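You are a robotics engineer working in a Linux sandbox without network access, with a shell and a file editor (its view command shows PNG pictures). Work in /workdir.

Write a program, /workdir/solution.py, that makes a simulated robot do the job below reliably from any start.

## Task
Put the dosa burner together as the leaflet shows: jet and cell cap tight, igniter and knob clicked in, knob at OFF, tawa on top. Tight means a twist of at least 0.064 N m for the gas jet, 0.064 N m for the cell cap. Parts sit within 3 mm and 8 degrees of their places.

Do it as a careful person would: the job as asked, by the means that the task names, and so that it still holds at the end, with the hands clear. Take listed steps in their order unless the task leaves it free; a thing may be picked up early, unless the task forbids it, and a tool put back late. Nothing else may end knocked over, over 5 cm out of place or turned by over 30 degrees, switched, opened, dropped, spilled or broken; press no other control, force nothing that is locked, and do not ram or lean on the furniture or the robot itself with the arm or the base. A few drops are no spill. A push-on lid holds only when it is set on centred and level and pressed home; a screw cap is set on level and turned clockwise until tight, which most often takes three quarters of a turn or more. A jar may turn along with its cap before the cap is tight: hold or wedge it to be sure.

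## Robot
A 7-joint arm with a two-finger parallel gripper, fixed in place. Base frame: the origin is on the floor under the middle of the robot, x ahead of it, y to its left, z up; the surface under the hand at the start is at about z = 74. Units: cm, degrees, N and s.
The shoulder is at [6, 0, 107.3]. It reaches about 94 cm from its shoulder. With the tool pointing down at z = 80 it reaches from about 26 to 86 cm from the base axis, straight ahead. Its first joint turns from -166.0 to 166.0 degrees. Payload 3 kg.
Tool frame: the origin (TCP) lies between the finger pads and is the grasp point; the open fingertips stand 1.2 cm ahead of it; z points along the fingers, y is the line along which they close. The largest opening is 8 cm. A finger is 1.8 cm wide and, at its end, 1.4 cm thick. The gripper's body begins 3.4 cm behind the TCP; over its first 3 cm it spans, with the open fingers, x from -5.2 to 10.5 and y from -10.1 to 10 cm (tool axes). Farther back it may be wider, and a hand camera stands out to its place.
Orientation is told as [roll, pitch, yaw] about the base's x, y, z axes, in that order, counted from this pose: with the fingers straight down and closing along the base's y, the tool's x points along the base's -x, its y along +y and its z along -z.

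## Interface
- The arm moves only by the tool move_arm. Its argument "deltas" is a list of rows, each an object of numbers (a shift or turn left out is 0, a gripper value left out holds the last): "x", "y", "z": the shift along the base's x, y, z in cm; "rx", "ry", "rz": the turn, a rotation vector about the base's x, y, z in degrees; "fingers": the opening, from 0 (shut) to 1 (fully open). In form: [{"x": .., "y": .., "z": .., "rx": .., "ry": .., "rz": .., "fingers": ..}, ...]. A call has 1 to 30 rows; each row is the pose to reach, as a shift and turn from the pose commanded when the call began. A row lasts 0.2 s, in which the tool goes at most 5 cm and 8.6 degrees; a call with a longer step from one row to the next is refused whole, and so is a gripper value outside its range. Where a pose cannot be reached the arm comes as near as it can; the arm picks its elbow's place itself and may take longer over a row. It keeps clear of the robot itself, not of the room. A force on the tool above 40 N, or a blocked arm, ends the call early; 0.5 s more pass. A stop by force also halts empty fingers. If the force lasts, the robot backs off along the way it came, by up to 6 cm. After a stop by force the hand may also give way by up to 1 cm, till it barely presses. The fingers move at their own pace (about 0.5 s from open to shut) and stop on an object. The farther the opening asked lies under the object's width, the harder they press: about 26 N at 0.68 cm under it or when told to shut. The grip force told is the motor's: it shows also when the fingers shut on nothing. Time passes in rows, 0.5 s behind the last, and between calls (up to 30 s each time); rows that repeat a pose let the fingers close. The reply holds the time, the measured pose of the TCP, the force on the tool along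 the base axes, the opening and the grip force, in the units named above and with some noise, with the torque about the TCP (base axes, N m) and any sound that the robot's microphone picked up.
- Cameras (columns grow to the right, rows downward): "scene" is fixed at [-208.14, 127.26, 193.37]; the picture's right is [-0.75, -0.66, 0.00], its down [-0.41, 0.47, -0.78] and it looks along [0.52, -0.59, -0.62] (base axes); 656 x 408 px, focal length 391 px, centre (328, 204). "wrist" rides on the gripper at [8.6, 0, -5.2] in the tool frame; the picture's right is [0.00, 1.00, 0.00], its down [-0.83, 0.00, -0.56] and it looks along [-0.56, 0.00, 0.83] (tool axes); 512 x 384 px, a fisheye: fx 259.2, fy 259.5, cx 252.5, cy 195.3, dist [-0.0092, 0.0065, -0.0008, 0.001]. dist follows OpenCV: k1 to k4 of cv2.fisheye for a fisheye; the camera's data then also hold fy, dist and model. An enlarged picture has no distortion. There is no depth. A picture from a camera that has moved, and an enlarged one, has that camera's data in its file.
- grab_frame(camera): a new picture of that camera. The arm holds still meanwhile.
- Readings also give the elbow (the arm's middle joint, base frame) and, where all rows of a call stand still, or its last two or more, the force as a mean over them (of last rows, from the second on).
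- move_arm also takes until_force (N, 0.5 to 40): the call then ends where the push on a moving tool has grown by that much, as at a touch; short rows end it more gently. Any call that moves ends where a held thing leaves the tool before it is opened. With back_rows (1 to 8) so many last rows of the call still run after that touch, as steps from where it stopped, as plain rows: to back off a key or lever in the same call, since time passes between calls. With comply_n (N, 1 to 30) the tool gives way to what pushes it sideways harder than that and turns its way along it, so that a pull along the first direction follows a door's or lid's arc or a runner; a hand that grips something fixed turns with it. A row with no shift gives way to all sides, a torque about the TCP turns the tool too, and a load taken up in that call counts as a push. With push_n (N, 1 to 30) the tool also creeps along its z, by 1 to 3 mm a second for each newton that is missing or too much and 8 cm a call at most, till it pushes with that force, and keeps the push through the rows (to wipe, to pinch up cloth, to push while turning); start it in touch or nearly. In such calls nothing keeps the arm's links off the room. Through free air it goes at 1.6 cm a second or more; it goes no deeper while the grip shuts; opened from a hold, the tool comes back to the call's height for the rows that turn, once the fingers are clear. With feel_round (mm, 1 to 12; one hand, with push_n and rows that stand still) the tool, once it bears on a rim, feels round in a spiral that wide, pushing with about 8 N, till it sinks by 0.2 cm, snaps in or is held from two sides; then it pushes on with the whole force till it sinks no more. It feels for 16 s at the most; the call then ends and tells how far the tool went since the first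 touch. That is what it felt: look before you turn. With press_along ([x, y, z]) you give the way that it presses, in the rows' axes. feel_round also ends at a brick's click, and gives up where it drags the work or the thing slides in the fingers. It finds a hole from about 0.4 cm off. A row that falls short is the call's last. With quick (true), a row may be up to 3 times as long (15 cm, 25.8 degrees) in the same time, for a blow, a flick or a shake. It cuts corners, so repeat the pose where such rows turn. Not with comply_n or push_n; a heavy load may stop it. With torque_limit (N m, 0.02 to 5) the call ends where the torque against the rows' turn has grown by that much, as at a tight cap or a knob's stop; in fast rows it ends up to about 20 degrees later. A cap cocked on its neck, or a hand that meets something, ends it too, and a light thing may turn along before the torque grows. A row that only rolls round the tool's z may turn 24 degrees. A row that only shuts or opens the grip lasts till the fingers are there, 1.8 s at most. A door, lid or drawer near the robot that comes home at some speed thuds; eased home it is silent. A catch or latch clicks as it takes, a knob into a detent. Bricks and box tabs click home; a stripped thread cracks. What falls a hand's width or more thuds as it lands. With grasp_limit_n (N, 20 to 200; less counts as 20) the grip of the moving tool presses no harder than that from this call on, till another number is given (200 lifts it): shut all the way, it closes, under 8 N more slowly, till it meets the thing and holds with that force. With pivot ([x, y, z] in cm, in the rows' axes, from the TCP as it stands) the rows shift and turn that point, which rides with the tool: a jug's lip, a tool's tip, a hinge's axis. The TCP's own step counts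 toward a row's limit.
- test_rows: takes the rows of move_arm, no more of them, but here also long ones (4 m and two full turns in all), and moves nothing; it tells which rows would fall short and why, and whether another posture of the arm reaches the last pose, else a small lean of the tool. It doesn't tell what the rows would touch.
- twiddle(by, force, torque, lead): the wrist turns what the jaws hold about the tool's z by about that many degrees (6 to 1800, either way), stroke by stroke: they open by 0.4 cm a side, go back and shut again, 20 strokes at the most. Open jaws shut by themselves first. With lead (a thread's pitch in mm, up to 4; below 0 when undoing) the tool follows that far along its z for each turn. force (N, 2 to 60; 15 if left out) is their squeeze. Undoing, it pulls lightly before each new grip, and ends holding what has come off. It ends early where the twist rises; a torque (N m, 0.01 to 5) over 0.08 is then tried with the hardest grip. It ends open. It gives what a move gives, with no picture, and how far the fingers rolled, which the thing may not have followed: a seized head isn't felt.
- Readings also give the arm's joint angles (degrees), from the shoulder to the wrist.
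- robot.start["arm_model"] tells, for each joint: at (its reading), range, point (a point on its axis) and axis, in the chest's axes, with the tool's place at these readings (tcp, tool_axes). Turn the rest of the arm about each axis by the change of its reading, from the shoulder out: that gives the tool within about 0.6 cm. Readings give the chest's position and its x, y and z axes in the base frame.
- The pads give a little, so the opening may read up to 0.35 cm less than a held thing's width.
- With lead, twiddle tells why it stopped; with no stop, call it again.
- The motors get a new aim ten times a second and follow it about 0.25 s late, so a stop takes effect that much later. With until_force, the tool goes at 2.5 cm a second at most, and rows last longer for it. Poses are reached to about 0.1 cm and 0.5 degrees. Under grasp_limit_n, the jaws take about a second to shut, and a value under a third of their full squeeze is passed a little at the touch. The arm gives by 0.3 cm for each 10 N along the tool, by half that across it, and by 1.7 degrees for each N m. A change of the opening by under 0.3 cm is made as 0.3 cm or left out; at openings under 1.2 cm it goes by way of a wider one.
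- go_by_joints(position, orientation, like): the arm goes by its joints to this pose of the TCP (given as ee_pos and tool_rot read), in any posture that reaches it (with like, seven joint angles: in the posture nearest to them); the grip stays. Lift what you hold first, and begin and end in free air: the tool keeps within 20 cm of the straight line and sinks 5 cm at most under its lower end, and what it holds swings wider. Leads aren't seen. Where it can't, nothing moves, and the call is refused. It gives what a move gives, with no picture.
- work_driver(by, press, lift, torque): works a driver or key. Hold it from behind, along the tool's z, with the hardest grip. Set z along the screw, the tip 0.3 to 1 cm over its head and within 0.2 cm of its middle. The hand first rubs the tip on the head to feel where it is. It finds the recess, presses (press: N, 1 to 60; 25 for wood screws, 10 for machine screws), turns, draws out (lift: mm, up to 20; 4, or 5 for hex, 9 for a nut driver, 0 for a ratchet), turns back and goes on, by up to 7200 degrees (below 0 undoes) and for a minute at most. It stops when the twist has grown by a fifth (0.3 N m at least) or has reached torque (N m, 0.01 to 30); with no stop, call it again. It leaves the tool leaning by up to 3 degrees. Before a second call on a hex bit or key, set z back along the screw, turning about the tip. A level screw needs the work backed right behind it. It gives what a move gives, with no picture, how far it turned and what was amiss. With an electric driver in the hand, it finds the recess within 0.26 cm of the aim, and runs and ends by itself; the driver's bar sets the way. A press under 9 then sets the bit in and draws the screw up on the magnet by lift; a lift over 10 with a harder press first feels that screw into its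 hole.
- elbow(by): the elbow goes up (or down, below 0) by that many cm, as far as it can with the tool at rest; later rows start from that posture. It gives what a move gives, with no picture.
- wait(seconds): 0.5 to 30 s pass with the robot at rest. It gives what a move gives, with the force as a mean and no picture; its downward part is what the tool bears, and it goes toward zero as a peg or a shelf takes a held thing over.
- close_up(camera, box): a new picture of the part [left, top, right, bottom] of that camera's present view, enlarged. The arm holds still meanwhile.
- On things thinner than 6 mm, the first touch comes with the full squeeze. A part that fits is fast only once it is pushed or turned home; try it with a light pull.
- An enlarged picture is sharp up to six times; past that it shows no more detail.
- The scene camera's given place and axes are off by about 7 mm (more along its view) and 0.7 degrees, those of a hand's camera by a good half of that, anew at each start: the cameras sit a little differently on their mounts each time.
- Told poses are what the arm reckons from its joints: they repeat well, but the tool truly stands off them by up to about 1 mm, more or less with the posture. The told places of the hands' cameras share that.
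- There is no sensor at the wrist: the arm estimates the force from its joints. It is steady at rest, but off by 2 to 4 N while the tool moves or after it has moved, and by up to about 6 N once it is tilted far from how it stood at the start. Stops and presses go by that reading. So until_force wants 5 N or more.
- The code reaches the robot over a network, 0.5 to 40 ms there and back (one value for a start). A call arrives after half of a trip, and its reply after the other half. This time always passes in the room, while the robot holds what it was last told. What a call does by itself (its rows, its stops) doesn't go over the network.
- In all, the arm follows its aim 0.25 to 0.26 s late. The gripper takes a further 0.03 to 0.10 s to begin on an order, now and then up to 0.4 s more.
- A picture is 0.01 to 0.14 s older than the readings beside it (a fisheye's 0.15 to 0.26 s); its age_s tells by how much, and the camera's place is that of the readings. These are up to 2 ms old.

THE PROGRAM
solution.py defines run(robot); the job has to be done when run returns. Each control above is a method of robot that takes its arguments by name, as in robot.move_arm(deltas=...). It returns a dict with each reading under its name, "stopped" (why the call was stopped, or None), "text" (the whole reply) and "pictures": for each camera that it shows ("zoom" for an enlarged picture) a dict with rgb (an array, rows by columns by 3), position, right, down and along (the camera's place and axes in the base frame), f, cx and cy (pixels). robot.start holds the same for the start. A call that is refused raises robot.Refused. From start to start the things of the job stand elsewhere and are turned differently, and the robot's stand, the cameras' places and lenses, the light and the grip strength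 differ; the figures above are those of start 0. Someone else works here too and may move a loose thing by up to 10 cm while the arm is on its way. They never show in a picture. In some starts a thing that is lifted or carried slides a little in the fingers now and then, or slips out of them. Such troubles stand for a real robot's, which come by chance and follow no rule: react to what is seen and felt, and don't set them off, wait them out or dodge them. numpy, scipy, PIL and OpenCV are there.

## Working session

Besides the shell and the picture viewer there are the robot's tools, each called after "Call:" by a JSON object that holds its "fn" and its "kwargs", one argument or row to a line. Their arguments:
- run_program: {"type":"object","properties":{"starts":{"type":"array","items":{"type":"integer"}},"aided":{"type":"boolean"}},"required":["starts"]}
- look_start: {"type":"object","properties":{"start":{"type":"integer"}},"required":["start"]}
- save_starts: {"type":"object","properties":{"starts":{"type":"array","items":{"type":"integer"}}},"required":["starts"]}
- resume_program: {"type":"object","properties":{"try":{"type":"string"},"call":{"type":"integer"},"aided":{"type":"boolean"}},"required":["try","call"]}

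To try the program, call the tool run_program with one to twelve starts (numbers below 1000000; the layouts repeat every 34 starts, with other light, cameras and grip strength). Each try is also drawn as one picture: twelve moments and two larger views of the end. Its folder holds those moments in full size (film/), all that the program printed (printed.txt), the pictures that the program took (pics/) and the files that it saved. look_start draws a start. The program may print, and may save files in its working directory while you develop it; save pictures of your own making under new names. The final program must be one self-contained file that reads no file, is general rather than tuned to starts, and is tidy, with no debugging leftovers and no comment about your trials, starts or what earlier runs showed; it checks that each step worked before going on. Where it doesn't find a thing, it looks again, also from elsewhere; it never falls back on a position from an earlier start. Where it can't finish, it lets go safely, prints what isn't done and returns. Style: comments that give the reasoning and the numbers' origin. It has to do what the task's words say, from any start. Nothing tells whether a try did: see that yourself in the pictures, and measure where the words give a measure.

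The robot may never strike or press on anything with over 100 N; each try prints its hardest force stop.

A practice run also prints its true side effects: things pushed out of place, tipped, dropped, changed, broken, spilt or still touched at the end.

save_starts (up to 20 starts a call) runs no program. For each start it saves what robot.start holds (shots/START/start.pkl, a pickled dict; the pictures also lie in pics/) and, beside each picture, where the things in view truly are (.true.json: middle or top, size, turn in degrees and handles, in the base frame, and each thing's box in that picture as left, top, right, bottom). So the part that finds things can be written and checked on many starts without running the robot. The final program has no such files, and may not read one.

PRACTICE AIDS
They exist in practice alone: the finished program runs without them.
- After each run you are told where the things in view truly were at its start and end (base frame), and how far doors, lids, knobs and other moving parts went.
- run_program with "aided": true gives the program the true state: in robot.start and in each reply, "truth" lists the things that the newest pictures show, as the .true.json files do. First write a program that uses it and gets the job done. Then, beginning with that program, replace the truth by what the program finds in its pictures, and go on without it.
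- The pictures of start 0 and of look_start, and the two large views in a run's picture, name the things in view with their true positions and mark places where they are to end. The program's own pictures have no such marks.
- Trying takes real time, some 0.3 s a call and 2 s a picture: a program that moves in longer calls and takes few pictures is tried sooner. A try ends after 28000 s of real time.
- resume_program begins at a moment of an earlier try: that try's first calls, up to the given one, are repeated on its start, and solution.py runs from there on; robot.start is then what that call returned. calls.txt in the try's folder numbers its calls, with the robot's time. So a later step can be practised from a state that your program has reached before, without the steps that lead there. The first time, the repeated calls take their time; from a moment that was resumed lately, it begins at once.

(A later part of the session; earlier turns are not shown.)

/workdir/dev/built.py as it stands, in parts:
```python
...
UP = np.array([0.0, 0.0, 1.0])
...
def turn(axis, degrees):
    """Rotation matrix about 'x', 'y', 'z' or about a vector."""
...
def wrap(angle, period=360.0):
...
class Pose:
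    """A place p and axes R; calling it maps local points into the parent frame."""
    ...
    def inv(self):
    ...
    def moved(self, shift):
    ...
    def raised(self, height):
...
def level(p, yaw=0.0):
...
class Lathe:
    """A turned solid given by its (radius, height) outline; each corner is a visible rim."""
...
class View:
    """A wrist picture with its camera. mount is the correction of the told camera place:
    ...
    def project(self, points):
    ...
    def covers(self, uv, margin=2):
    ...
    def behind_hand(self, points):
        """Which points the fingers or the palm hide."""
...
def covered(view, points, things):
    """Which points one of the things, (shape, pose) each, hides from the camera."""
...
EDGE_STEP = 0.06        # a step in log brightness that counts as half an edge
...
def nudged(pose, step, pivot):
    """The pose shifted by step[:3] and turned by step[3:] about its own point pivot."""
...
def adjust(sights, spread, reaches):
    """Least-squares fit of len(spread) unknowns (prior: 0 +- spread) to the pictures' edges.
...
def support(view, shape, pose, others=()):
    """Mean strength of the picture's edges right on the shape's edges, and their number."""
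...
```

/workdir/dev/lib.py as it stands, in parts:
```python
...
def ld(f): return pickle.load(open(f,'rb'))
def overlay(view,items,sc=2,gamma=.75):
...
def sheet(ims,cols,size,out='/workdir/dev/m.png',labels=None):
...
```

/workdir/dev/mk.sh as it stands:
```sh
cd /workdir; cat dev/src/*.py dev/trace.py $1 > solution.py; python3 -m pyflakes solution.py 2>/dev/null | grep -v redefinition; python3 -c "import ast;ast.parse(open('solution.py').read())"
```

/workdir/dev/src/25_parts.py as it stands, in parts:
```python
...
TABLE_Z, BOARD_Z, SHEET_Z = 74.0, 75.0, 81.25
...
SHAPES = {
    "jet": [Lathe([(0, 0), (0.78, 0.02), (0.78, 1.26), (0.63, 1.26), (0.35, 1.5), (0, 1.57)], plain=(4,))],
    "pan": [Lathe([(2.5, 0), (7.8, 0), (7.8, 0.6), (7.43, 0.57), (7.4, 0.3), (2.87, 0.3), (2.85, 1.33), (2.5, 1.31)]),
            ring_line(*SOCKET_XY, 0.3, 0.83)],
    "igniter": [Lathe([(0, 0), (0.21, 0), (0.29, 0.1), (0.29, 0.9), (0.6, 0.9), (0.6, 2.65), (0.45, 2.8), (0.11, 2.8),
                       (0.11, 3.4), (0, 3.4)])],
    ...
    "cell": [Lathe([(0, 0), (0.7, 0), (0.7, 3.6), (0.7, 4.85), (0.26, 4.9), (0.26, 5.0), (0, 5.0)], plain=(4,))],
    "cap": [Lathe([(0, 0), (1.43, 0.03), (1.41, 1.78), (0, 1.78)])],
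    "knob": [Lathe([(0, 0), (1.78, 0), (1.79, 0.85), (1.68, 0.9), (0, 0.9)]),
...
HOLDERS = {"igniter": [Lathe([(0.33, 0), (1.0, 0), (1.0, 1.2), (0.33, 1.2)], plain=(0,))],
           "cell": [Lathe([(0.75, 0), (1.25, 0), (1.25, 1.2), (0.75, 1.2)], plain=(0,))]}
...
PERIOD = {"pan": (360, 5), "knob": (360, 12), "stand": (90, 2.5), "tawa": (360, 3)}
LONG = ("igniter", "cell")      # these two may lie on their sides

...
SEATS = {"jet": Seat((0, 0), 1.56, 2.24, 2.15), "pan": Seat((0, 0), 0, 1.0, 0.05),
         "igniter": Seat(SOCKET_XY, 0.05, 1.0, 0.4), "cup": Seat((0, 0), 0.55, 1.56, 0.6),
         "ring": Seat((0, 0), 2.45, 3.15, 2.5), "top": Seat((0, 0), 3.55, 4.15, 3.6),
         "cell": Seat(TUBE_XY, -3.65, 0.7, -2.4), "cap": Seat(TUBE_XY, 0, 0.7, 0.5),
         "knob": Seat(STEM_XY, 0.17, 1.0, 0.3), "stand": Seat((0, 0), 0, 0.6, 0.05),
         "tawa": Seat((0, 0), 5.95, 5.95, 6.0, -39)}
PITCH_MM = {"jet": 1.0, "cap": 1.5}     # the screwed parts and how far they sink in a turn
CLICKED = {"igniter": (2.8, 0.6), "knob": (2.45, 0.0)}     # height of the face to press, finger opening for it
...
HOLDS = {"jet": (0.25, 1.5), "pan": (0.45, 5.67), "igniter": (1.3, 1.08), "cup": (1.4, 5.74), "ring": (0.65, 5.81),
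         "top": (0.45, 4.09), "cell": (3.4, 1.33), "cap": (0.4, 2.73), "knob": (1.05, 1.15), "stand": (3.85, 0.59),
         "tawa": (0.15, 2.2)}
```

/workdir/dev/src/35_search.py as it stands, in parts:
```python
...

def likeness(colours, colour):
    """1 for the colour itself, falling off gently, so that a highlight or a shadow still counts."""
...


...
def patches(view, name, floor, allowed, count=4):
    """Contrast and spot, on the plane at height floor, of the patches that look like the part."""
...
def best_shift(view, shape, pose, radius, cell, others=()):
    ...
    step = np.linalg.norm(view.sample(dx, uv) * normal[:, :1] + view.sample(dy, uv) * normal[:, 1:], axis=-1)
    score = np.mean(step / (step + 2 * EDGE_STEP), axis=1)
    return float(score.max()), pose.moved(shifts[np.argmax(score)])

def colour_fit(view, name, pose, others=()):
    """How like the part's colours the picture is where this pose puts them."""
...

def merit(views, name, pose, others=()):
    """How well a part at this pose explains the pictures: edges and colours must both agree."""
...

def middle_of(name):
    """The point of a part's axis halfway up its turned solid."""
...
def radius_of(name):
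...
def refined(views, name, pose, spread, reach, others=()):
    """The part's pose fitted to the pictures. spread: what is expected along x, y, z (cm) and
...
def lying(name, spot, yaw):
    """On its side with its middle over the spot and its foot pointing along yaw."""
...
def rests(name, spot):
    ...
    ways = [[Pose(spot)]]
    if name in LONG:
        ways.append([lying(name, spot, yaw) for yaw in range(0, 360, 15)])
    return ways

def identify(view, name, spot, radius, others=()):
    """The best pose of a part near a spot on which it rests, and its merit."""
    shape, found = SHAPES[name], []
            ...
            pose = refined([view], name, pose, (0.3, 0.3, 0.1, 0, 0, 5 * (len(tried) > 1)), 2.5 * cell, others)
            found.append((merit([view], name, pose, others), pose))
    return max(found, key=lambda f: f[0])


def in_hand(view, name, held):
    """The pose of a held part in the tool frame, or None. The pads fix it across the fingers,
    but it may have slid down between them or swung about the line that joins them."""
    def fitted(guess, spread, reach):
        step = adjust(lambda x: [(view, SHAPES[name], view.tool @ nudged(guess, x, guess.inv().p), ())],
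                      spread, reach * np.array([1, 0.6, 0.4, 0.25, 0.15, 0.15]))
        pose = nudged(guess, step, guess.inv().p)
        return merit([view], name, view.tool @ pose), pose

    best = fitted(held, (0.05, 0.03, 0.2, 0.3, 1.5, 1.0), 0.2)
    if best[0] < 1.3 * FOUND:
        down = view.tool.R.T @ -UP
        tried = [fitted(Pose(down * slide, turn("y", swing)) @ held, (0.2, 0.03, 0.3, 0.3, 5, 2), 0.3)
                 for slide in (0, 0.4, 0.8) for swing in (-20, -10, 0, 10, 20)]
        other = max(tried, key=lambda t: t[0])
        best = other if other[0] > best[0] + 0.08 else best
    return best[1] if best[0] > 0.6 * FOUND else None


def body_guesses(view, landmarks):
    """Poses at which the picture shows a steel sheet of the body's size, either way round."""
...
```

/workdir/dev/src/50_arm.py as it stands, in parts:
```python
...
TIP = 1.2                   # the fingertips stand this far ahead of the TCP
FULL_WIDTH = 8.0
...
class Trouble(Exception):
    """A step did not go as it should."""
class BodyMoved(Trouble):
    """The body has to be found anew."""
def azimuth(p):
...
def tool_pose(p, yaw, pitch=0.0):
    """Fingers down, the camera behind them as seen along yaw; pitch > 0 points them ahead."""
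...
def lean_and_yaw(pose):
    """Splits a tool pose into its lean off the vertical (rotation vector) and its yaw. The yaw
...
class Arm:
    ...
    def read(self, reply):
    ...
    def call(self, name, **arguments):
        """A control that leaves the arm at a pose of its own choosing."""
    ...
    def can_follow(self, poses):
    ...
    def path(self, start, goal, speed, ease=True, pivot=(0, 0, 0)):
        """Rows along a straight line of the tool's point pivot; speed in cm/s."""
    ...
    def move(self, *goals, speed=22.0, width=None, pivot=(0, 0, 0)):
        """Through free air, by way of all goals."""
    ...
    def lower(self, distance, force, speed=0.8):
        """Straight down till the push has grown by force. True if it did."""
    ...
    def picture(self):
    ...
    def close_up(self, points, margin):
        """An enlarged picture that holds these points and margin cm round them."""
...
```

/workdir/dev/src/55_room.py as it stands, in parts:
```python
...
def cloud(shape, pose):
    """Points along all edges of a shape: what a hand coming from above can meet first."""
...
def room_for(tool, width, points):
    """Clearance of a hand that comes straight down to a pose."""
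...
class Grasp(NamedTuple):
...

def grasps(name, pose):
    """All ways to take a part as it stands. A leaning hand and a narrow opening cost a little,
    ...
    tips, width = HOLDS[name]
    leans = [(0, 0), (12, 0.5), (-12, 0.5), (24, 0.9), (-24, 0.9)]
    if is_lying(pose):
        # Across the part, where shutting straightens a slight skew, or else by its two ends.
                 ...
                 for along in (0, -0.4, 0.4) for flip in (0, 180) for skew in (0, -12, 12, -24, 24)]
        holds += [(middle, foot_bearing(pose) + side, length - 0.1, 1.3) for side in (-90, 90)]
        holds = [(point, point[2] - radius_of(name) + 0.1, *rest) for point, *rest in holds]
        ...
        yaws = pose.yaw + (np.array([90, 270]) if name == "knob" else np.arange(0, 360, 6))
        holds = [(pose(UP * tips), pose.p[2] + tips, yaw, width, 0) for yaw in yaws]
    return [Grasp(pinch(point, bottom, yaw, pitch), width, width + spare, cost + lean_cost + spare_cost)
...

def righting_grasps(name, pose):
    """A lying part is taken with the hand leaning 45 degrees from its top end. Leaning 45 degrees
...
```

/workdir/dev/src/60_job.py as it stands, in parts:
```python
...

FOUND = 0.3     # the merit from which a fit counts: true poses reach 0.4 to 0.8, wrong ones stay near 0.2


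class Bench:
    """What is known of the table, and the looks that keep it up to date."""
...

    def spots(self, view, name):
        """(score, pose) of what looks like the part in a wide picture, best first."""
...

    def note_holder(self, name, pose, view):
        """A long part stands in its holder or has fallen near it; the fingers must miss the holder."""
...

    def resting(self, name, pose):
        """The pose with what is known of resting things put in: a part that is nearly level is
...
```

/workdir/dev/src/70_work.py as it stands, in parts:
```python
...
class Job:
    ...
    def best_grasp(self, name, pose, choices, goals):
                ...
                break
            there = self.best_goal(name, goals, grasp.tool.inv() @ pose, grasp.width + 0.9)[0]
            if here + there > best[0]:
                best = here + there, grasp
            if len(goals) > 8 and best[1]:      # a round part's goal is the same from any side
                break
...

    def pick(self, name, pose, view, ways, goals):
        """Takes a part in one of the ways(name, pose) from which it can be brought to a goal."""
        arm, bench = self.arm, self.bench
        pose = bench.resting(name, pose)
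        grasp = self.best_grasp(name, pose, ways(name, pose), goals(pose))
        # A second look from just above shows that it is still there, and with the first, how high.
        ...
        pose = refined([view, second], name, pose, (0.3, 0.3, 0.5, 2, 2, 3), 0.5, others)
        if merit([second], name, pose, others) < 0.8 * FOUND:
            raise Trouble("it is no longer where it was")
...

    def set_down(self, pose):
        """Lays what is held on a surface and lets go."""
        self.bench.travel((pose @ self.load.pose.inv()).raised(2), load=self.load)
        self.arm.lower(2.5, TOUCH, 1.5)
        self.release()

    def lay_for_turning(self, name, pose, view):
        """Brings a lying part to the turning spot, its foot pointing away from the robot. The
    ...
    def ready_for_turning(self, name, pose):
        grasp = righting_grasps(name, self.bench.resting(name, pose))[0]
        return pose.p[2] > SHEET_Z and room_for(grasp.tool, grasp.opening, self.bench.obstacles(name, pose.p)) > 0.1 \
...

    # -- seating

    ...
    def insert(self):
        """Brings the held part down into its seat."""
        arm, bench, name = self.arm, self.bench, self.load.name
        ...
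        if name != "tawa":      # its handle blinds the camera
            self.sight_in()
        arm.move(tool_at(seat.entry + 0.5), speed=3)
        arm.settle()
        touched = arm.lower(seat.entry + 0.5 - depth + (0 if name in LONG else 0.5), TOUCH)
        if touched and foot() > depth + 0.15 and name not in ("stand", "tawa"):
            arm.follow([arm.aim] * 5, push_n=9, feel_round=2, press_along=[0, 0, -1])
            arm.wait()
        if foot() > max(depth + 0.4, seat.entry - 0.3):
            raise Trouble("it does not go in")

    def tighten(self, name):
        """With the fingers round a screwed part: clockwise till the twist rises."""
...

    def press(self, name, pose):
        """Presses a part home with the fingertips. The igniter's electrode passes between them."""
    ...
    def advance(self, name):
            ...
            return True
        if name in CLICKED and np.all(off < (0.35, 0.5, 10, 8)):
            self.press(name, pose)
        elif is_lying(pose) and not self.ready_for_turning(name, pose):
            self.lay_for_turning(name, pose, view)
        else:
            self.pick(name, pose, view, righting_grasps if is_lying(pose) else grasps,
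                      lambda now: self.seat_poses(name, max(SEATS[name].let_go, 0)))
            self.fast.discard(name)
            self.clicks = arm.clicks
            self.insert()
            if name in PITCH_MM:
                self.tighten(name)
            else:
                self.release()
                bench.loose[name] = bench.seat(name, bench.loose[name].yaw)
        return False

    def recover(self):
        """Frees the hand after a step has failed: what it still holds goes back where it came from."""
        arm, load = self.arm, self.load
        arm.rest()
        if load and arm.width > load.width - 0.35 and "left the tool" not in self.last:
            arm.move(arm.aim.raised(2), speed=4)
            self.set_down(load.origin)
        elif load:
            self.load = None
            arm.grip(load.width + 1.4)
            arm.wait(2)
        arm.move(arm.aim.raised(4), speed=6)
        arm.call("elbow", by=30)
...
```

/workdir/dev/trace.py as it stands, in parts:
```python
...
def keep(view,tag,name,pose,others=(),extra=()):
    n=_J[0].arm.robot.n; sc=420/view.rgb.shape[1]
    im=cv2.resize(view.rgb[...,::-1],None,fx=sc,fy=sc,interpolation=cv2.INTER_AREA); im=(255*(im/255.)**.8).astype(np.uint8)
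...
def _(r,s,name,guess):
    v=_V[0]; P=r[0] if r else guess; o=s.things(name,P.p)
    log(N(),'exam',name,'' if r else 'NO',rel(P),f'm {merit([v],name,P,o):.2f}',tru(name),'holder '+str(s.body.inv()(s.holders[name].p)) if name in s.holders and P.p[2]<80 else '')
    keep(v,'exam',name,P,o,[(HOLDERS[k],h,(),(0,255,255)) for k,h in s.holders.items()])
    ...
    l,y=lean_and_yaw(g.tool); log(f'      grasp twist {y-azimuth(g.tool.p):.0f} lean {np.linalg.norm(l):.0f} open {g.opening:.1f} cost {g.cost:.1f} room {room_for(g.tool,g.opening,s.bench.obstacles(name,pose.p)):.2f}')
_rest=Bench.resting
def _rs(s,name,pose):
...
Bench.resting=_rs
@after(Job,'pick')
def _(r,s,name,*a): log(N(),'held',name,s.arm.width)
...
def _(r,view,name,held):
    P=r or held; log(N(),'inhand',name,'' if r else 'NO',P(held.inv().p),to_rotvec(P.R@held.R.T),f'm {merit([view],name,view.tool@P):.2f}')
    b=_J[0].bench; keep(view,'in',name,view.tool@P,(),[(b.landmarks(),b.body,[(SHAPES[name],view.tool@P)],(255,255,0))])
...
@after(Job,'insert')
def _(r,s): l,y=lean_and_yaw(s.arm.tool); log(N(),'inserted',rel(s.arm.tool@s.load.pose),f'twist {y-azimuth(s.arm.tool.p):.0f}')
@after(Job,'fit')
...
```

View /workdir/dev/m.png

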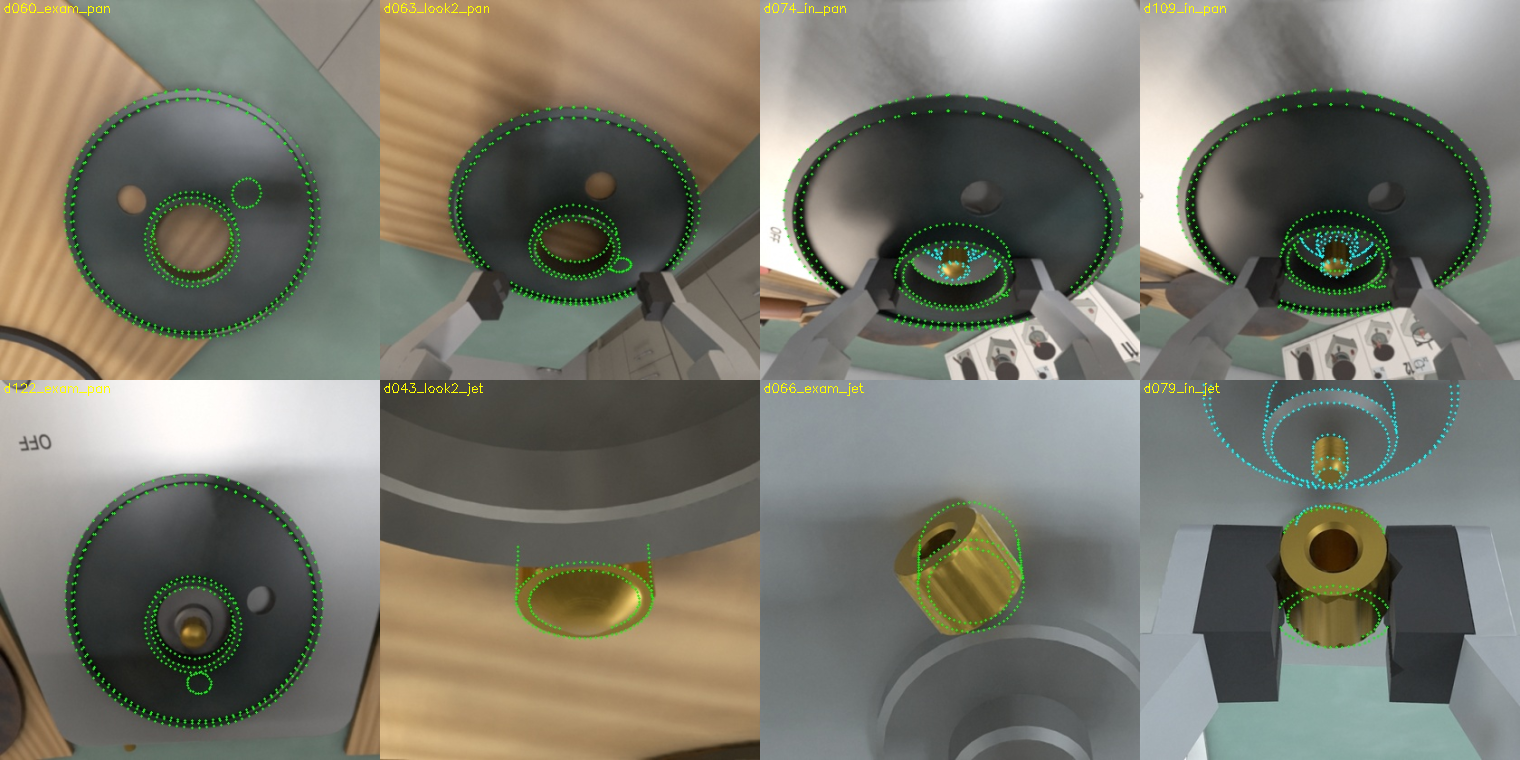

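```bash
cd /workdir && python3 - <<'E'
p='dev/src/25_parts.py'; s=open(p).read()
s=s.replace('''    "jet": [Lathe([(0, 0), (0.78, 0.02), (0.78, 1.26), (0.63, 1.26), (0.35, 1.5), (0, 1.57)], plain=(4,))],''',
'''    "jet": [Lathe([(0, 0.9), (0.33, 0.9), (0.38, 0), (0.78, 0.02), (0.78, 1.26), (0.63, 1.26), (0.35, 1.5), (0, 1.57)],
                  plain=(1, 6))],''')
s=s.replace('''    "cap": [Lathe([(0, 0), (1.43, 0.03), (1.41, 1.78), (0, 1.78)])],''','''    "cap": [Lathe([(0, 1.5), (1.1, 1.5), (1.12, 0), (1.43, 0.03), (1.41, 1.78), (0, 1.78)], plain=(1,))],''')
s=s.replace('''LONG = ("igniter", "cell")      # these two may lie on their sides''','''LONG, STUBBY = ("igniter", "cell"), ("jet", "cap")      # these can come to lie on their sides''')
open(p,'w').write(s)

p='dev/src/35_search.py'; s=open(p).read()
s=s.replace("    score = np.mean(step / (step + 2 * EDGE_STEP), axis=1)\n","    score = np.sum(step / (step + 2 * EDGE_STEP), axis=1) / (len(points) + 3)     # a few points prove little\n")
a=s.index('def merit('); b=s.index('def middle_of')
s=s[:a]+'''class Fit(NamedTuple):
    merit: float        # 0 to 1: how well edges and colours agree with the part at this pose
    weight: float       # for choosing between poses: one that explains more edges weighs more
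    pose: Pose


def judged(view, name, pose, others=()):
    """The few edges that tell how a part is turned count as much as all its rims."""
    shape = SHAPES[name]
    edges, count = support(view, shape[:1], pose, [(shape[1:], pose), *others] if shape[1:] else others)
    weight = (edges - 0.15) * count
    if shape[1:]:
        marks, seen = support(view, shape[1:], pose, [(shape[:1], pose), *others])
        edges = np.sqrt(edges * (marks if seen >= 8 else 0.5 * edges))
        weight = edges
    colour = colour_fit(view, name, pose, others)
    return Fit(float(edges * colour), float(weight * colour), pose)


def best_of(fits):
    return max(fits, key=lambda fit: fit.weight)


'''+s[b:]
s=s.replace('''    if name in LONG:
        ways.append([lying(name, spot, yaw) for yaw in range(0, 360, 15)])
''','''    if name in LONG + STUBBY:
        ways.append([lying(name, spot, yaw) for yaw in range(0, 360, 15)])
    if name == "cap":
        ways.append([Pose(spot + 2 * middle_of(name), turn("y", 180))])
''')
s=s.replace('"""The best pose of a part near a spot on which it rests, and its merit."""','"""The best fit of a part that rests near a spot."""')
s=s.replace("found.append((merit([view], name, pose, others), pose))\n    return max(found, key=lambda f: f[0])","found.append(judged(view, name, pose, others))\n    # A part stands upright unless something has happened to it.\n    return max(found, key=lambda fit: fit.weight * (1.15 if fit.pose.tilt < 45 else 1))")
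a=s.index('def in_hand('); b=s.index('def body_guesses')
s=s[:a]+'''def in_hand(view, name, held):
    """The pose of a held part in the tool frame, or None. The pads fix it across the fingers,
    but it may have slid down between them or swung about the line that joins them."""
    def fitted(guess, spread, reach):
        step = adjust(lambda x: [(view, SHAPES[name], view.tool @ nudged(guess, x, guess.inv().p), ())],
                      spread, reach * np.array([1, 0.6, 0.4, 0.25, 0.15, 0.15]))
        return judged(view, name, view.tool @ nudged(guess, step, guess.inv().p))

    firm = fitted(held, (0.05, 0.03, 0.2, 0.3, 1.5, 1.0), 0.2)
    down = view.tool.R.T @ -UP
    slid = best_of(fitted(Pose(down * slide, turn("y", swing)) @ held, (0.1, 0.03, 0.2, 0.3, 4, 2), 0.3)
                   for slide, swing in [(s, 0) for s in (0.3, 0.6, 0.9, 1.3)] + [(0.2, s) for s in (-20, -10, 10, 20)])
    best = slid if slid.merit > 1.2 * firm.merit and slid.weight > 1.1 * firm.weight else firm
    return view.tool.inv() @ best.pose if best.merit > STILL_THERE else None


'''+s[b:]
s=s.replace('''def likeness(''','''# True poses reach a merit of 0.3 to 0.8. Other things reach 0.25 at best, a bare surface 0.1.
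FOUND, STILL_THERE = 0.27, 0.14


def likeness(''',1)
open(p,'w').write(s)

p='dev/src/60_job.py'; s=open(p).read()
s=s.replace('''FOUND = 0.3     # the merit from which a fit counts: true poses reach 0.4 to 0.8, wrong ones stay near 0.2


''','')
a=s.index('    def spots('); b=s.index('    def note_holder')
s=s[:a]+'''    def vacant(self, name, points):
        """Which points the part can be at: on the table round the body, short of the leaflet, which
        stands behind y = 26, and not in the place of another part. The stand is an open frame."""
        q = self.body.inv()(points)
        ok = (np.abs(q[..., 0]) < 60) & (np.abs(q[..., 1]) < 25)
        for other, pose in self.loose.items():
            if other != name and "stand" not in (name, other):
                ok &= np.linalg.norm((points - pose(middle_of(other)))[..., :2], axis=-1) > radius_of(other)
        return ok

    def spots(self, view, name):
        """(score, pose) of what looks like the part in a wide picture, best first."""
        found = patches(view, name, BOARD_Z, lambda grid: self.vacant(name, grid) & ~self.over_sheet(grid))
        if self.over_sheet(view.camera.p, 12):
            found += patches(view, name, SHEET_Z, lambda grid: self.over_sheet(grid, -0.3), count=2)
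        tried = [(contrast, identify(view, name, spot, 1.2, self.things(name, spot))) for contrast, spot in found]
        return sorted(((fit.merit * np.sqrt(contrast), fit.pose) for contrast, fit in tried if fit.merit > 0.2),
                      key=lambda f: -f[0])

    def overview(self, x, y):
        """A wide picture of the table round a place in the body's frame; a whole board fits in."""
        self.hover(self.body((x, y - 3, BOARD_Z - SHEET_Z)), 27, FULL_WIDTH)
        return self.arm.picture()

    def survey(self):
        """Both boards. The surest finds take their places first, so that none passes for another part."""
        views = [self.overview(x, -2) for x in (30, -30)]
        for least in (0.3, 0.1):
            found = [(score, name, pose) for name in SEATS if name not in self.loose and name not in self.fitted
                     for view in views for score, pose in self.spots(view, name) if score > least]
            for _, name, pose in sorted(found, key=lambda f: -f[0] * (0.5 if f[1] == "igniter" else 1)):
                if name not in self.loose and self.vacant(name, pose(middle_of(name))):
                    self.loose[name] = pose

    def review(self, view, but):
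        """Checks the other parts that a wide picture shows, and follows those that have been moved."""
        for name in sorted(set(self.loose) - {but}, key=radius_of, reverse=True):
            pose = self.loose[name]
            others = self.things(name, pose.p)
            middle = pose(middle_of(name))[None]
            if np.linalg.norm((middle - view.camera.p)[0, :2]) > 22 or not view.covers(view.project(middle), 12)[0] \\
                    or view.behind_hand(middle)[0] or covered(view, middle, others)[0]:
                continue
            old = judged(view, name, refined([view], name, pose, (0.3, 0.3, 0.1, 0, 0, 3), 0.4, others), others).merit
            if old < FOUND:
                for score, new in self.spots(view, name)[:1]:
                    if score > 0.15 and np.linalg.norm(new.p - pose.p) < 14 and judged(view, name, new, others).merit > old + 0.1:
                        self.loose[name] = new

    def examine(self, name, guess):
        """Looks closely at a guess. Returns the part's pose and the close-up, or None."""
        arm, self.loose[name] = self.arm, guess
        self.hover(guess(middle_of(name)), max(10, 2 * radius_of(name)))
        wide = arm.picture()
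        self.review(wide, name)
        view = arm.close_up(cloud(SHAPES[name], guess), 1.8)
        others = self.things(name, guess.p)
        rough = identify(view, name, ground_under(name, guess), 1.2, others).pose
        fit = best_of(judged(view, name, refined([view], name, pose, (0.3, 0.3, 0.25, 2, 2, 3), 0.3, others), others)
                      for pose in (rough, guess))
        if np.linalg.norm((guess.p - self.seat(name).p)[:2]) < 1:
            seated = best_of(self.on_seat(name, view, yaw) for yaw in {guess.yaw, rough.yaw if name in PERIOD else guess.yaw})
            fit = seated if seated.merit > 0.8 * fit.merit else fit
        if fit.merit < FOUND:
            del self.loose[name]
            return None
        self.loose[name] = fit.pose
        if name in HOLDERS:
            self.note_holder(name, fit.pose, wide)
        return fit.pose, view

    def seat(self, name, yaw=None):
        pose = self.body @ level((*SEATS[name].xy, SEATS[name].home), SEATS[name].yaw)
        return pose if yaw is None else level(pose.p, yaw)

    def on_seat(self, name, view, yaw):
        """The fit of a part on its seat. One picture can hardly tell higher from nearer, but most
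        parts have no play sideways there, and the two that have cannot be at another height."""
        if not self.refit_body(view, [(SHAPES[name], self.seat(name, yaw))]):
            raise BodyMoved("the body is not where it was")
        others = self.things(name, self.seat(name).p)
        free = name in ("stand", "tawa")
        spread = (0.3, 0.3, 0.02, 1, 1, 3) if free else (0.02, 0.02, 0.2, 1, 1, 3)
        poses = [refined([view], name, self.seat(name, yaw).raised(h), spread, 0.4 if free else 0.2, others)
                 for h in ((0,) if free else (0, 0.3, 0.6, 0.9))]
        return best_of(judged(view, name, pose, others) for pose in poses)

'''+s[b:]
a=s.index('    def resting(')
s=s[:a].rstrip()+'\n\n'
open(p,'w').write(s)

p='dev/src/55_room.py'; s=open(p).read()
s=s.replace('''def grasps(name, pose):''','''def ground_under(name, pose):
    """The spot under a part's middle at the height of its lowest side."""
    return pose(middle_of(name)) - (UP * radius_of(name) if is_lying(pose) else middle_of(name))


def resting(name, pose):
    """The pose with what is known of resting things put in: a part that is nearly level is
    level, and lies on the table, a board or the sheet if it is nearly there."""
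    if abs(wrap(pose.tilt, 90)) > 5:
        return pose
    spot = ground_under(name, pose)
    if is_lying(pose) or name not in LONG:      # holders raise the long parts
        spot[2] = next((z for z in (TABLE_Z, BOARD_Z, SHEET_Z) if abs(spot[2] - z) < 0.45), spot[2])
    return laid(name, pose, spot, foot_bearing(pose) if is_lying(pose) else pose.yaw)


def laid(name, pose, spot, yaw):
    """The part on a spot, the same side up as in the pose."""
    if is_lying(pose):
        return lying(name, spot, yaw)
    return level(spot, yaw) if pose.tilt < 90 else level(spot + 2 * middle_of(name), yaw) @ Pose(R=turn("x", 180))


def grasps(name, pose):''')
s=s.replace("    leans = [(0, 0), (12, 0.5), (-12, 0.5), (24, 0.9), (-24, 0.9)]\n","    dear = 3 if name in STUBBY else 1       # they can only be screwed on from an upright hand\n    leans = [(0, 0)] + [(side * pitch, dear * cost) for pitch, cost in ((12, 0.5), (24, 0.9)) for side in (1, -1)]\n")
s=s.replace("holds += [(middle, foot_bearing(pose) + side, length - 0.1, 1.3) for side in (-90, 90)]","holds += [(middle, foot_bearing(pose) + side, length - 0.1, 1.3) for side in (-90, 90) if name in LONG]")
s=s.replace('''        holds = [(pose(UP * tips), pose.p[2] + tips, yaw, width, 0) for yaw in yaws]''','''        spot = ground_under(name, pose)
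        holds = [(spot, spot[2] + tips, yaw, width, 0) for yaw in yaws]''')
a=s.index('def righting_grasps')
s=s[:a]+'''def turning_grasps(name, pose):
    """With the hand leaning 45 degrees ahead; leaning it 45 degrees back then gives the part a quarter
    turn. A long part is taken high up, leaving its foot free to go in. A stubby one is taken with the
    pads' front edge 0.75 from its leading end, so that their corners miss the sheet before and after."""
    width = HOLDS[name][1]
    if name in LONG:
        point = pose(UP * {"igniter": 2.25, "cell": 3.7}[name])
        tool = pinch(point, point[2] - radius_of(name) + 0.1, foot_bearing(pose), 45)
    else:
        point = pose(UP * 0.75) if is_lying(pose) else ground_under(name, pose) + UP * 0.75
        tool = tool_pose(point, foot_bearing(pose) if is_lying(pose) else azimuth(point) + 15, 45) @ Pose((0, 0, -TIP))
    return [Grasp(tool, width, width + 1.4, 0)]

'''
open(p,'w').write(s)

p='dev/src/70_work.py'; s=open(p).read()
s=s.replace("bench.resting(","resting(").replace("self.resting(","resting(").replace("righting_grasps","turning_grasps")
s=s.replace("if merit([second], name, pose, others) < 0.8 * FOUND:","if judged(second, name, pose, others).merit < STILL_THERE:")
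a=s.index('    def lay_for_turning'); b=s.index('    # -- seating')
s=s[:a]+'''    def spot_poses(self, name, pose):
        """The part on the turning spot, the same side up as in the pose. Lying, its foot points away
        from the robot: the wrist manages the 45 degree lean when twisted 10 to 30 degrees to the left."""
        spot = self.bench.body(TURNING_SPOT)
        return [laid(name, pose, spot, azimuth(spot) + twist) for twist in ((12, 20) if is_lying(pose) else range(0, 360, 15))]

    def to_turning_spot(self, pose):
        load = self.load
        self.set_down(self.best_goal(load.name, self.spot_poses(load.name, pose), load.pose, load.width + 0.9)[1])

    def can_be_turned(self, name, pose):
        grasp = turning_grasps(name, resting(name, pose))[0]
        return pose.p[2] > SHEET_Z and room_for(grasp.tool, grasp.opening, self.bench.obstacles(name, pose.p)) > 0.1 \\
            and self.arm.can_follow([grasp.tool.raised(5), grasp.tool])

    def quarter_turn(self, name, pose, view):
        """Turns a stubby part from its head onto its side, or from its side onto its foot."""
        self.pick(name, pose, view, turning_grasps, [])
        tool = self.arm.tool
        turned = tool_pose(tool.p, lean_and_yaw(tool)[1], -45) @ self.load.pose
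        self.set_down(turned.moved(self.bench.body(TURNING_SPOT) - ground_under(name, turned)))

'''+s[b:]
s=s.replace("def pick(self, name, pose, view, ways, goals):","def pick(self, name, pose, view, ways, goals):").replace("ways(name, pose), goals(pose))","ways(name, pose), goals)")
s=s.replace("there = self.best_goal(name, goals, grasp.tool.inv() @ pose, grasp.width + 0.9)[0]","there = self.best_goal(name, goals, grasp.tool.inv() @ pose, grasp.width + 0.9)[0] if goals else 0")
s=s.replace("if len(goals) > 8 and best[1]:","if len(goals) > 4 and best[1]:")
s=s.replace('''    def set_down(self, pose):
        """Lays what is held on a surface and lets go."""
''','''    def set_down(self, pose):
        """Lays what is held on a surface and lets go."""
        if pose is None:
            raise Trouble("the hand cannot set it down there")
''')
s=s.replace('''        """Brings the held part down into its seat."""''','''        """Brings the held part down into its seat. False if it has to be taken afresh first."""''')
s=s.replace('''            self.sight_in()
        arm.move(''','''            self.sight_in()
        # A part is screwed on about the tool's own axis, and between strokes the jaws must find it again.
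        held = self.load.pose
        if name in PITCH_MM and (held.tilt < 176.5 or abs(held.p[0]) > 0.15 or held.p[2] > TIP + HOLDS[name][0] + 0.35):
            return False
        arm.move(''')
s=s.replace('''            raise Trouble("it does not go in")
''','''            raise Trouble("it does not go in")
        return True
''')
a=s.index('    def tighten('); b=s.index('    def press(')
s=s[:a]+'''    def reach_round(self, name, pose):
        """Brings the open fingers round a part that stands on its thread."""
        tips, width = HOLDS[name]
        tool = tool_pose(self.bench.seat(name).p * (1, 1, 0) + UP * (pose.p[2] + tips + TIP), self.bench.body.yaw + 90)
        self.bench.travel(tool.raised(3), width + 1.2)
        if self.arm.lower(3, TOUCH, 2):
            raise Trouble("a finger met something on its way down")

    def tighten(self, name):
        """With the fingers round a screwed part: clockwise till the twist rises."""
        arm = self.arm
        self.load, self.bench.loose[name] = None, self.bench.seat(name)
        if name in self.fast:       # tight yet not down: it is cocked and has to start again
            self.fast.remove(name)
            arm.call("twiddle", by=-360, force=30, lead=-PITCH_MM[name])
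        for _ in range(7):      # it takes about three turns; whole turns keep the wrist off its stop
            why = arm.call("twiddle", by=360, force=15, torque=TIGHT, lead=PITCH_MM[name])["stopped"]
            if why:
                break
        arm.move(arm.aim.raised(6), speed=6, width=HOLDS[name][1] + 1.4)
        arm.call("elbow", by=30)        # the strokes let the elbow sag
        if "twist" not in (why or ""):
            raise Trouble("it does not get tight")
        self.fast.add(name)

'''+s[b:]
a=s.index('        if name in CLICKED and np.all'); b=s.index('    def recover')
s=s[:a]+'''        if name in CLICKED and np.all(off < (0.35, 0.5, 10, 8)):
            self.press(name, pose)
        elif name in PITCH_MM and np.all(off < (0.25, 0.75, 6, 1)):
            self.reach_round(name, pose)
            self.tighten(name)
        elif pose.tilt > 45 and not self.can_be_turned(name, pose):
            self.pick(name, pose, view, grasps, self.spot_poses(name, pose))
            self.to_turning_spot(pose)
        elif pose.tilt > 45 and name in STUBBY:
            self.quarter_turn(name, pose, view)
        else:
            self.mount(name, pose, view)
        return False

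    def mount(self, name, pose, view):
        arm, bench = self.arm, self.bench
        self.pick(name, pose, view, turning_grasps if is_lying(pose) else grasps,
                  self.seat_poses(name, max(SEATS[name].let_go, 0)))
        self.fast.discard(name)
        self.clicks = arm.clicks
        if not self.insert():
            self.to_turning_spot(Pose())
        elif name in PITCH_MM:
            self.tighten(name)
        else:
            self.release()
            bench.loose[name] = bench.seat(name, bench.loose[name].yaw)

'''+s[b:]
s=s.replace("grasp = turning_grasps(name, self.resting(","grasp = turning_grasps(name, resting(")
open(p,'w').write(s)

p='dev/trace.py'; s=open(p).read()
s=s.replace("merit([v],name,P,o)","judged(v,name,P,o).merit").replace("merit([view],name,view.tool@P)","judged(view,name,view.tool@P).merit")
a=s.index('_rest=Bench.resting'); b=s.index("@after(Job,'pick')")
s=s[:a]+'''@after(None,'refined')
def _(pose,views,name,p0,spread,reach,o=()):
    if len(views)==2: log(N(),'look2',name,rel(pose),f'm {judged(views[1],name,pose,o).merit:.2f}'); keep(views[1],'look2',name,pose,o)
@after(Bench,'overview')
def _(v,s,x,y):
    keep(v,'over','all',None); pickle.dump({k:t for k,(n,t) in _T.items()},open(f'd{N():03d}_truth.pkl','wb'))
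'''+s[b:]
s=s.replace("log(N(),'inserted',rel","log(N(),'inserted',r,rel")
s=s.replace("sc=420/view.rgb.shape[1]","sc=(420 if not view.fisheye else 512)/view.rgb.shape[1]")
open(p,'w').write(s)
E
cat >> dev/lib.py <<'E'
class FakeArm: pass
def ldd(f):
    """a debug pickle -> view, bench, dict"""
    d=ld(f); p=dict(d['pic']); p['rgb']=cv2.imdecode(p['rgb'],1); v=View(p,d['mount'],Pose(*d['tool']),d['width'],d['tint'])
    a=FakeArm(); a.mount=d['mount']; a.tint=d['tint']; b=Bench(a); b.body=Pose(*d['body'])
    for k in ('loose','fitted','holders'): setattr(b,k,{n:Pose(*x) for n,x in d[k].items()})
    d['pose']=d['pose'] and Pose(*d['pose']); d['held']=d['held'] and Pose(*d['held'])
    return v,b,d
def rel(b,pose):
    q=b.body.inv()@pose; return f'{q.p.round(2)} tilt {q.tilt:.1f} yaw {q.yaw if not is_lying(q) else foot_bearing(q):.1f}'
E
cat > dev/t15.py <<'E'
import sys,time,re; sys.path.insert(0,'/workdir/dev')
from lib import *
ims=[];L=[]
for f in sys.argv[1:]:
    v,b,d=ldd(f); name=f[:-4].split('_')[-1]; g=d['pose']; o=b.things(name,g.p); t=time.time()
    fit=identify(v,name,ground_under(name,g),1.2,o); P=refined([v],name,fit.pose,(0.3, 0.3, 0.25, 2, 2, 3), 0.3,o); J=judged(v,name,P,o); G=judged(v,name,g,o)
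    print(f[5:],rel(b,P),f'{J.merit:.2f} {J.weight:.2f} | old {G.merit:.2f} {G.weight:.2f}',d['truth'] and d['truth'][1]['tilt'],f'{time.time()-t:.1f}s')
    ims.append(overlay(v,[(SHAPES[name],P,o)],1)); L.append(f[-18:-4])
sheet(ims,6,260,labels=L)
E
python3 dev/t15.py runs/026_start11/d*exam_jet.pkl runs/026_start0/d*exam_pan.pkl runs/025_start0/d{090,121,141}_exam_igniter.pkl runs/026_start3/d030*.pkl
```

```text
026_start11/d030_exam_jet.pkl [-24.03  -3.05  -6.5 ] tilt 0.3 yaw 46.3 0.60 78.12 | old 0.60 78.68 0 0.4s
026_start11/d059_exam_jet.pkl [ 0.3  -0.85  1.57] tilt 1.2 yaw 46.3 0.11 10.99 | old 0.09 4.26 90 0.2s
026_start11/d066_exam_jet.pkl [ 1.52 -3.9   0.39] tilt 88.9 yaw -53.9 0.63 70.04 | old 0.40 46.48 90 0.2s
026_start11/d095_exam_jet.pkl [ 0.31 -0.81  1.56] tilt 1.5 yaw 46.3 0.12 11.86 | old 0.09 4.47 90 0.2s
026_start11/d102_exam_jet.pkl [-2.67 -5.34  0.34] tilt 89.0 yaw -119.2 0.60 66.43 | old 0.40 46.76 90 0.2s
026_start11/d129_exam_jet.pkl [ 0.31 -0.86  1.63] tilt 1.5 yaw 46.3 0.12 11.57 | old 0.09 3.94 90 0.2s
026_start11/d136_exam_jet.pkl [ 3.65 -4.69  0.44] tilt 88.8 yaw -55.3 0.65 71.69 | old 0.36 42.15 90 0.2s
026_start0/d060_exam_pan.pkl [-38.7  -11.91  -6.27] tilt 0.8 yaw -87.3 0.51 0.51 | old 0.26 0.26 0 0.2s
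026_start0/d095_exam_pan.pkl [-38.65 -12.    -6.26] tilt 0.8 yaw -79.0 0.50 0.50 | old 0.27 0.27 0 0.2s
026_start0/d122_exam_pan.pkl [-0.03 -0.08  0.63] tilt 2.7 yaw 105.8 0.31 0.31 | old 0.14 0.14 5 0.3s
026_start0/d148_exam_pan.pkl [-0.1  -0.32  0.37] tilt 0.8 yaw 102.5 0.25 0.25 | old 0.12 0.12 5 0.3s
026_start0/d155_exam_pan.pkl [-0.1  -0.3   0.51] tilt 2.1 yaw 103.3 0.29 0.29 | old 0.17 0.17 5 0.3s
026_start0/d162_exam_pan.pkl [-0.11 -0.31  0.53] tilt 2.3 yaw 103.4 0.31 0.31 | old 0.15 0.15 5 0.3s
026_start0/d169_exam_pan.pkl [-0.1  -0.3   0.59] tilt 1.9 yaw 103.7 0.30 0.30 | old 0.24 0.24 5 0.3s
026_start0/d209_exam_pan.pkl [-0.11 -0.3   0.51] tilt 2.2 yaw 103.4 0.30 0.30 | old 0.18 0.18 5 0.3s
026_start0/d216_exam_pan.pkl [-0.11 -0.3   0.51] tilt 2.0 yaw 103.3 0.31 0.31 | old 0.13 0.13 5 0.3s
026_start0/d259_exam_pan.pkl [-0.1  -0.25  0.67] tilt 4.8 yaw 103.9 0.38 0.38 | old 0.33 0.33 5 0.3s
025_start0/d090_exam_igniter.pkl [-23.45  15.9   -5.58] tilt 90.0 yaw 109.1 0.66 82.58 | old 0.66 82.66 90 0.4s
025_start0/d121_exam_igniter.pkl [ -0.18 -10.62   0.57] tilt 89.9 yaw 106.8 0.43 54.79 | old 0.43 54.75 90 0.3s
025_start0/d141_exam_igniter.pkl [ -0.24 -10.58   0.59] tilt 90.0 yaw 99.2 0.49 59.82 | old 0.49 59.86 90 0.3s
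026_start3/d030_exam_jet.pkl [-25.68   0.06  -6.48] tilt 0.1 yaw 47.0 0.57 74.88 | old 0.57 75.82 0 0.4s
```

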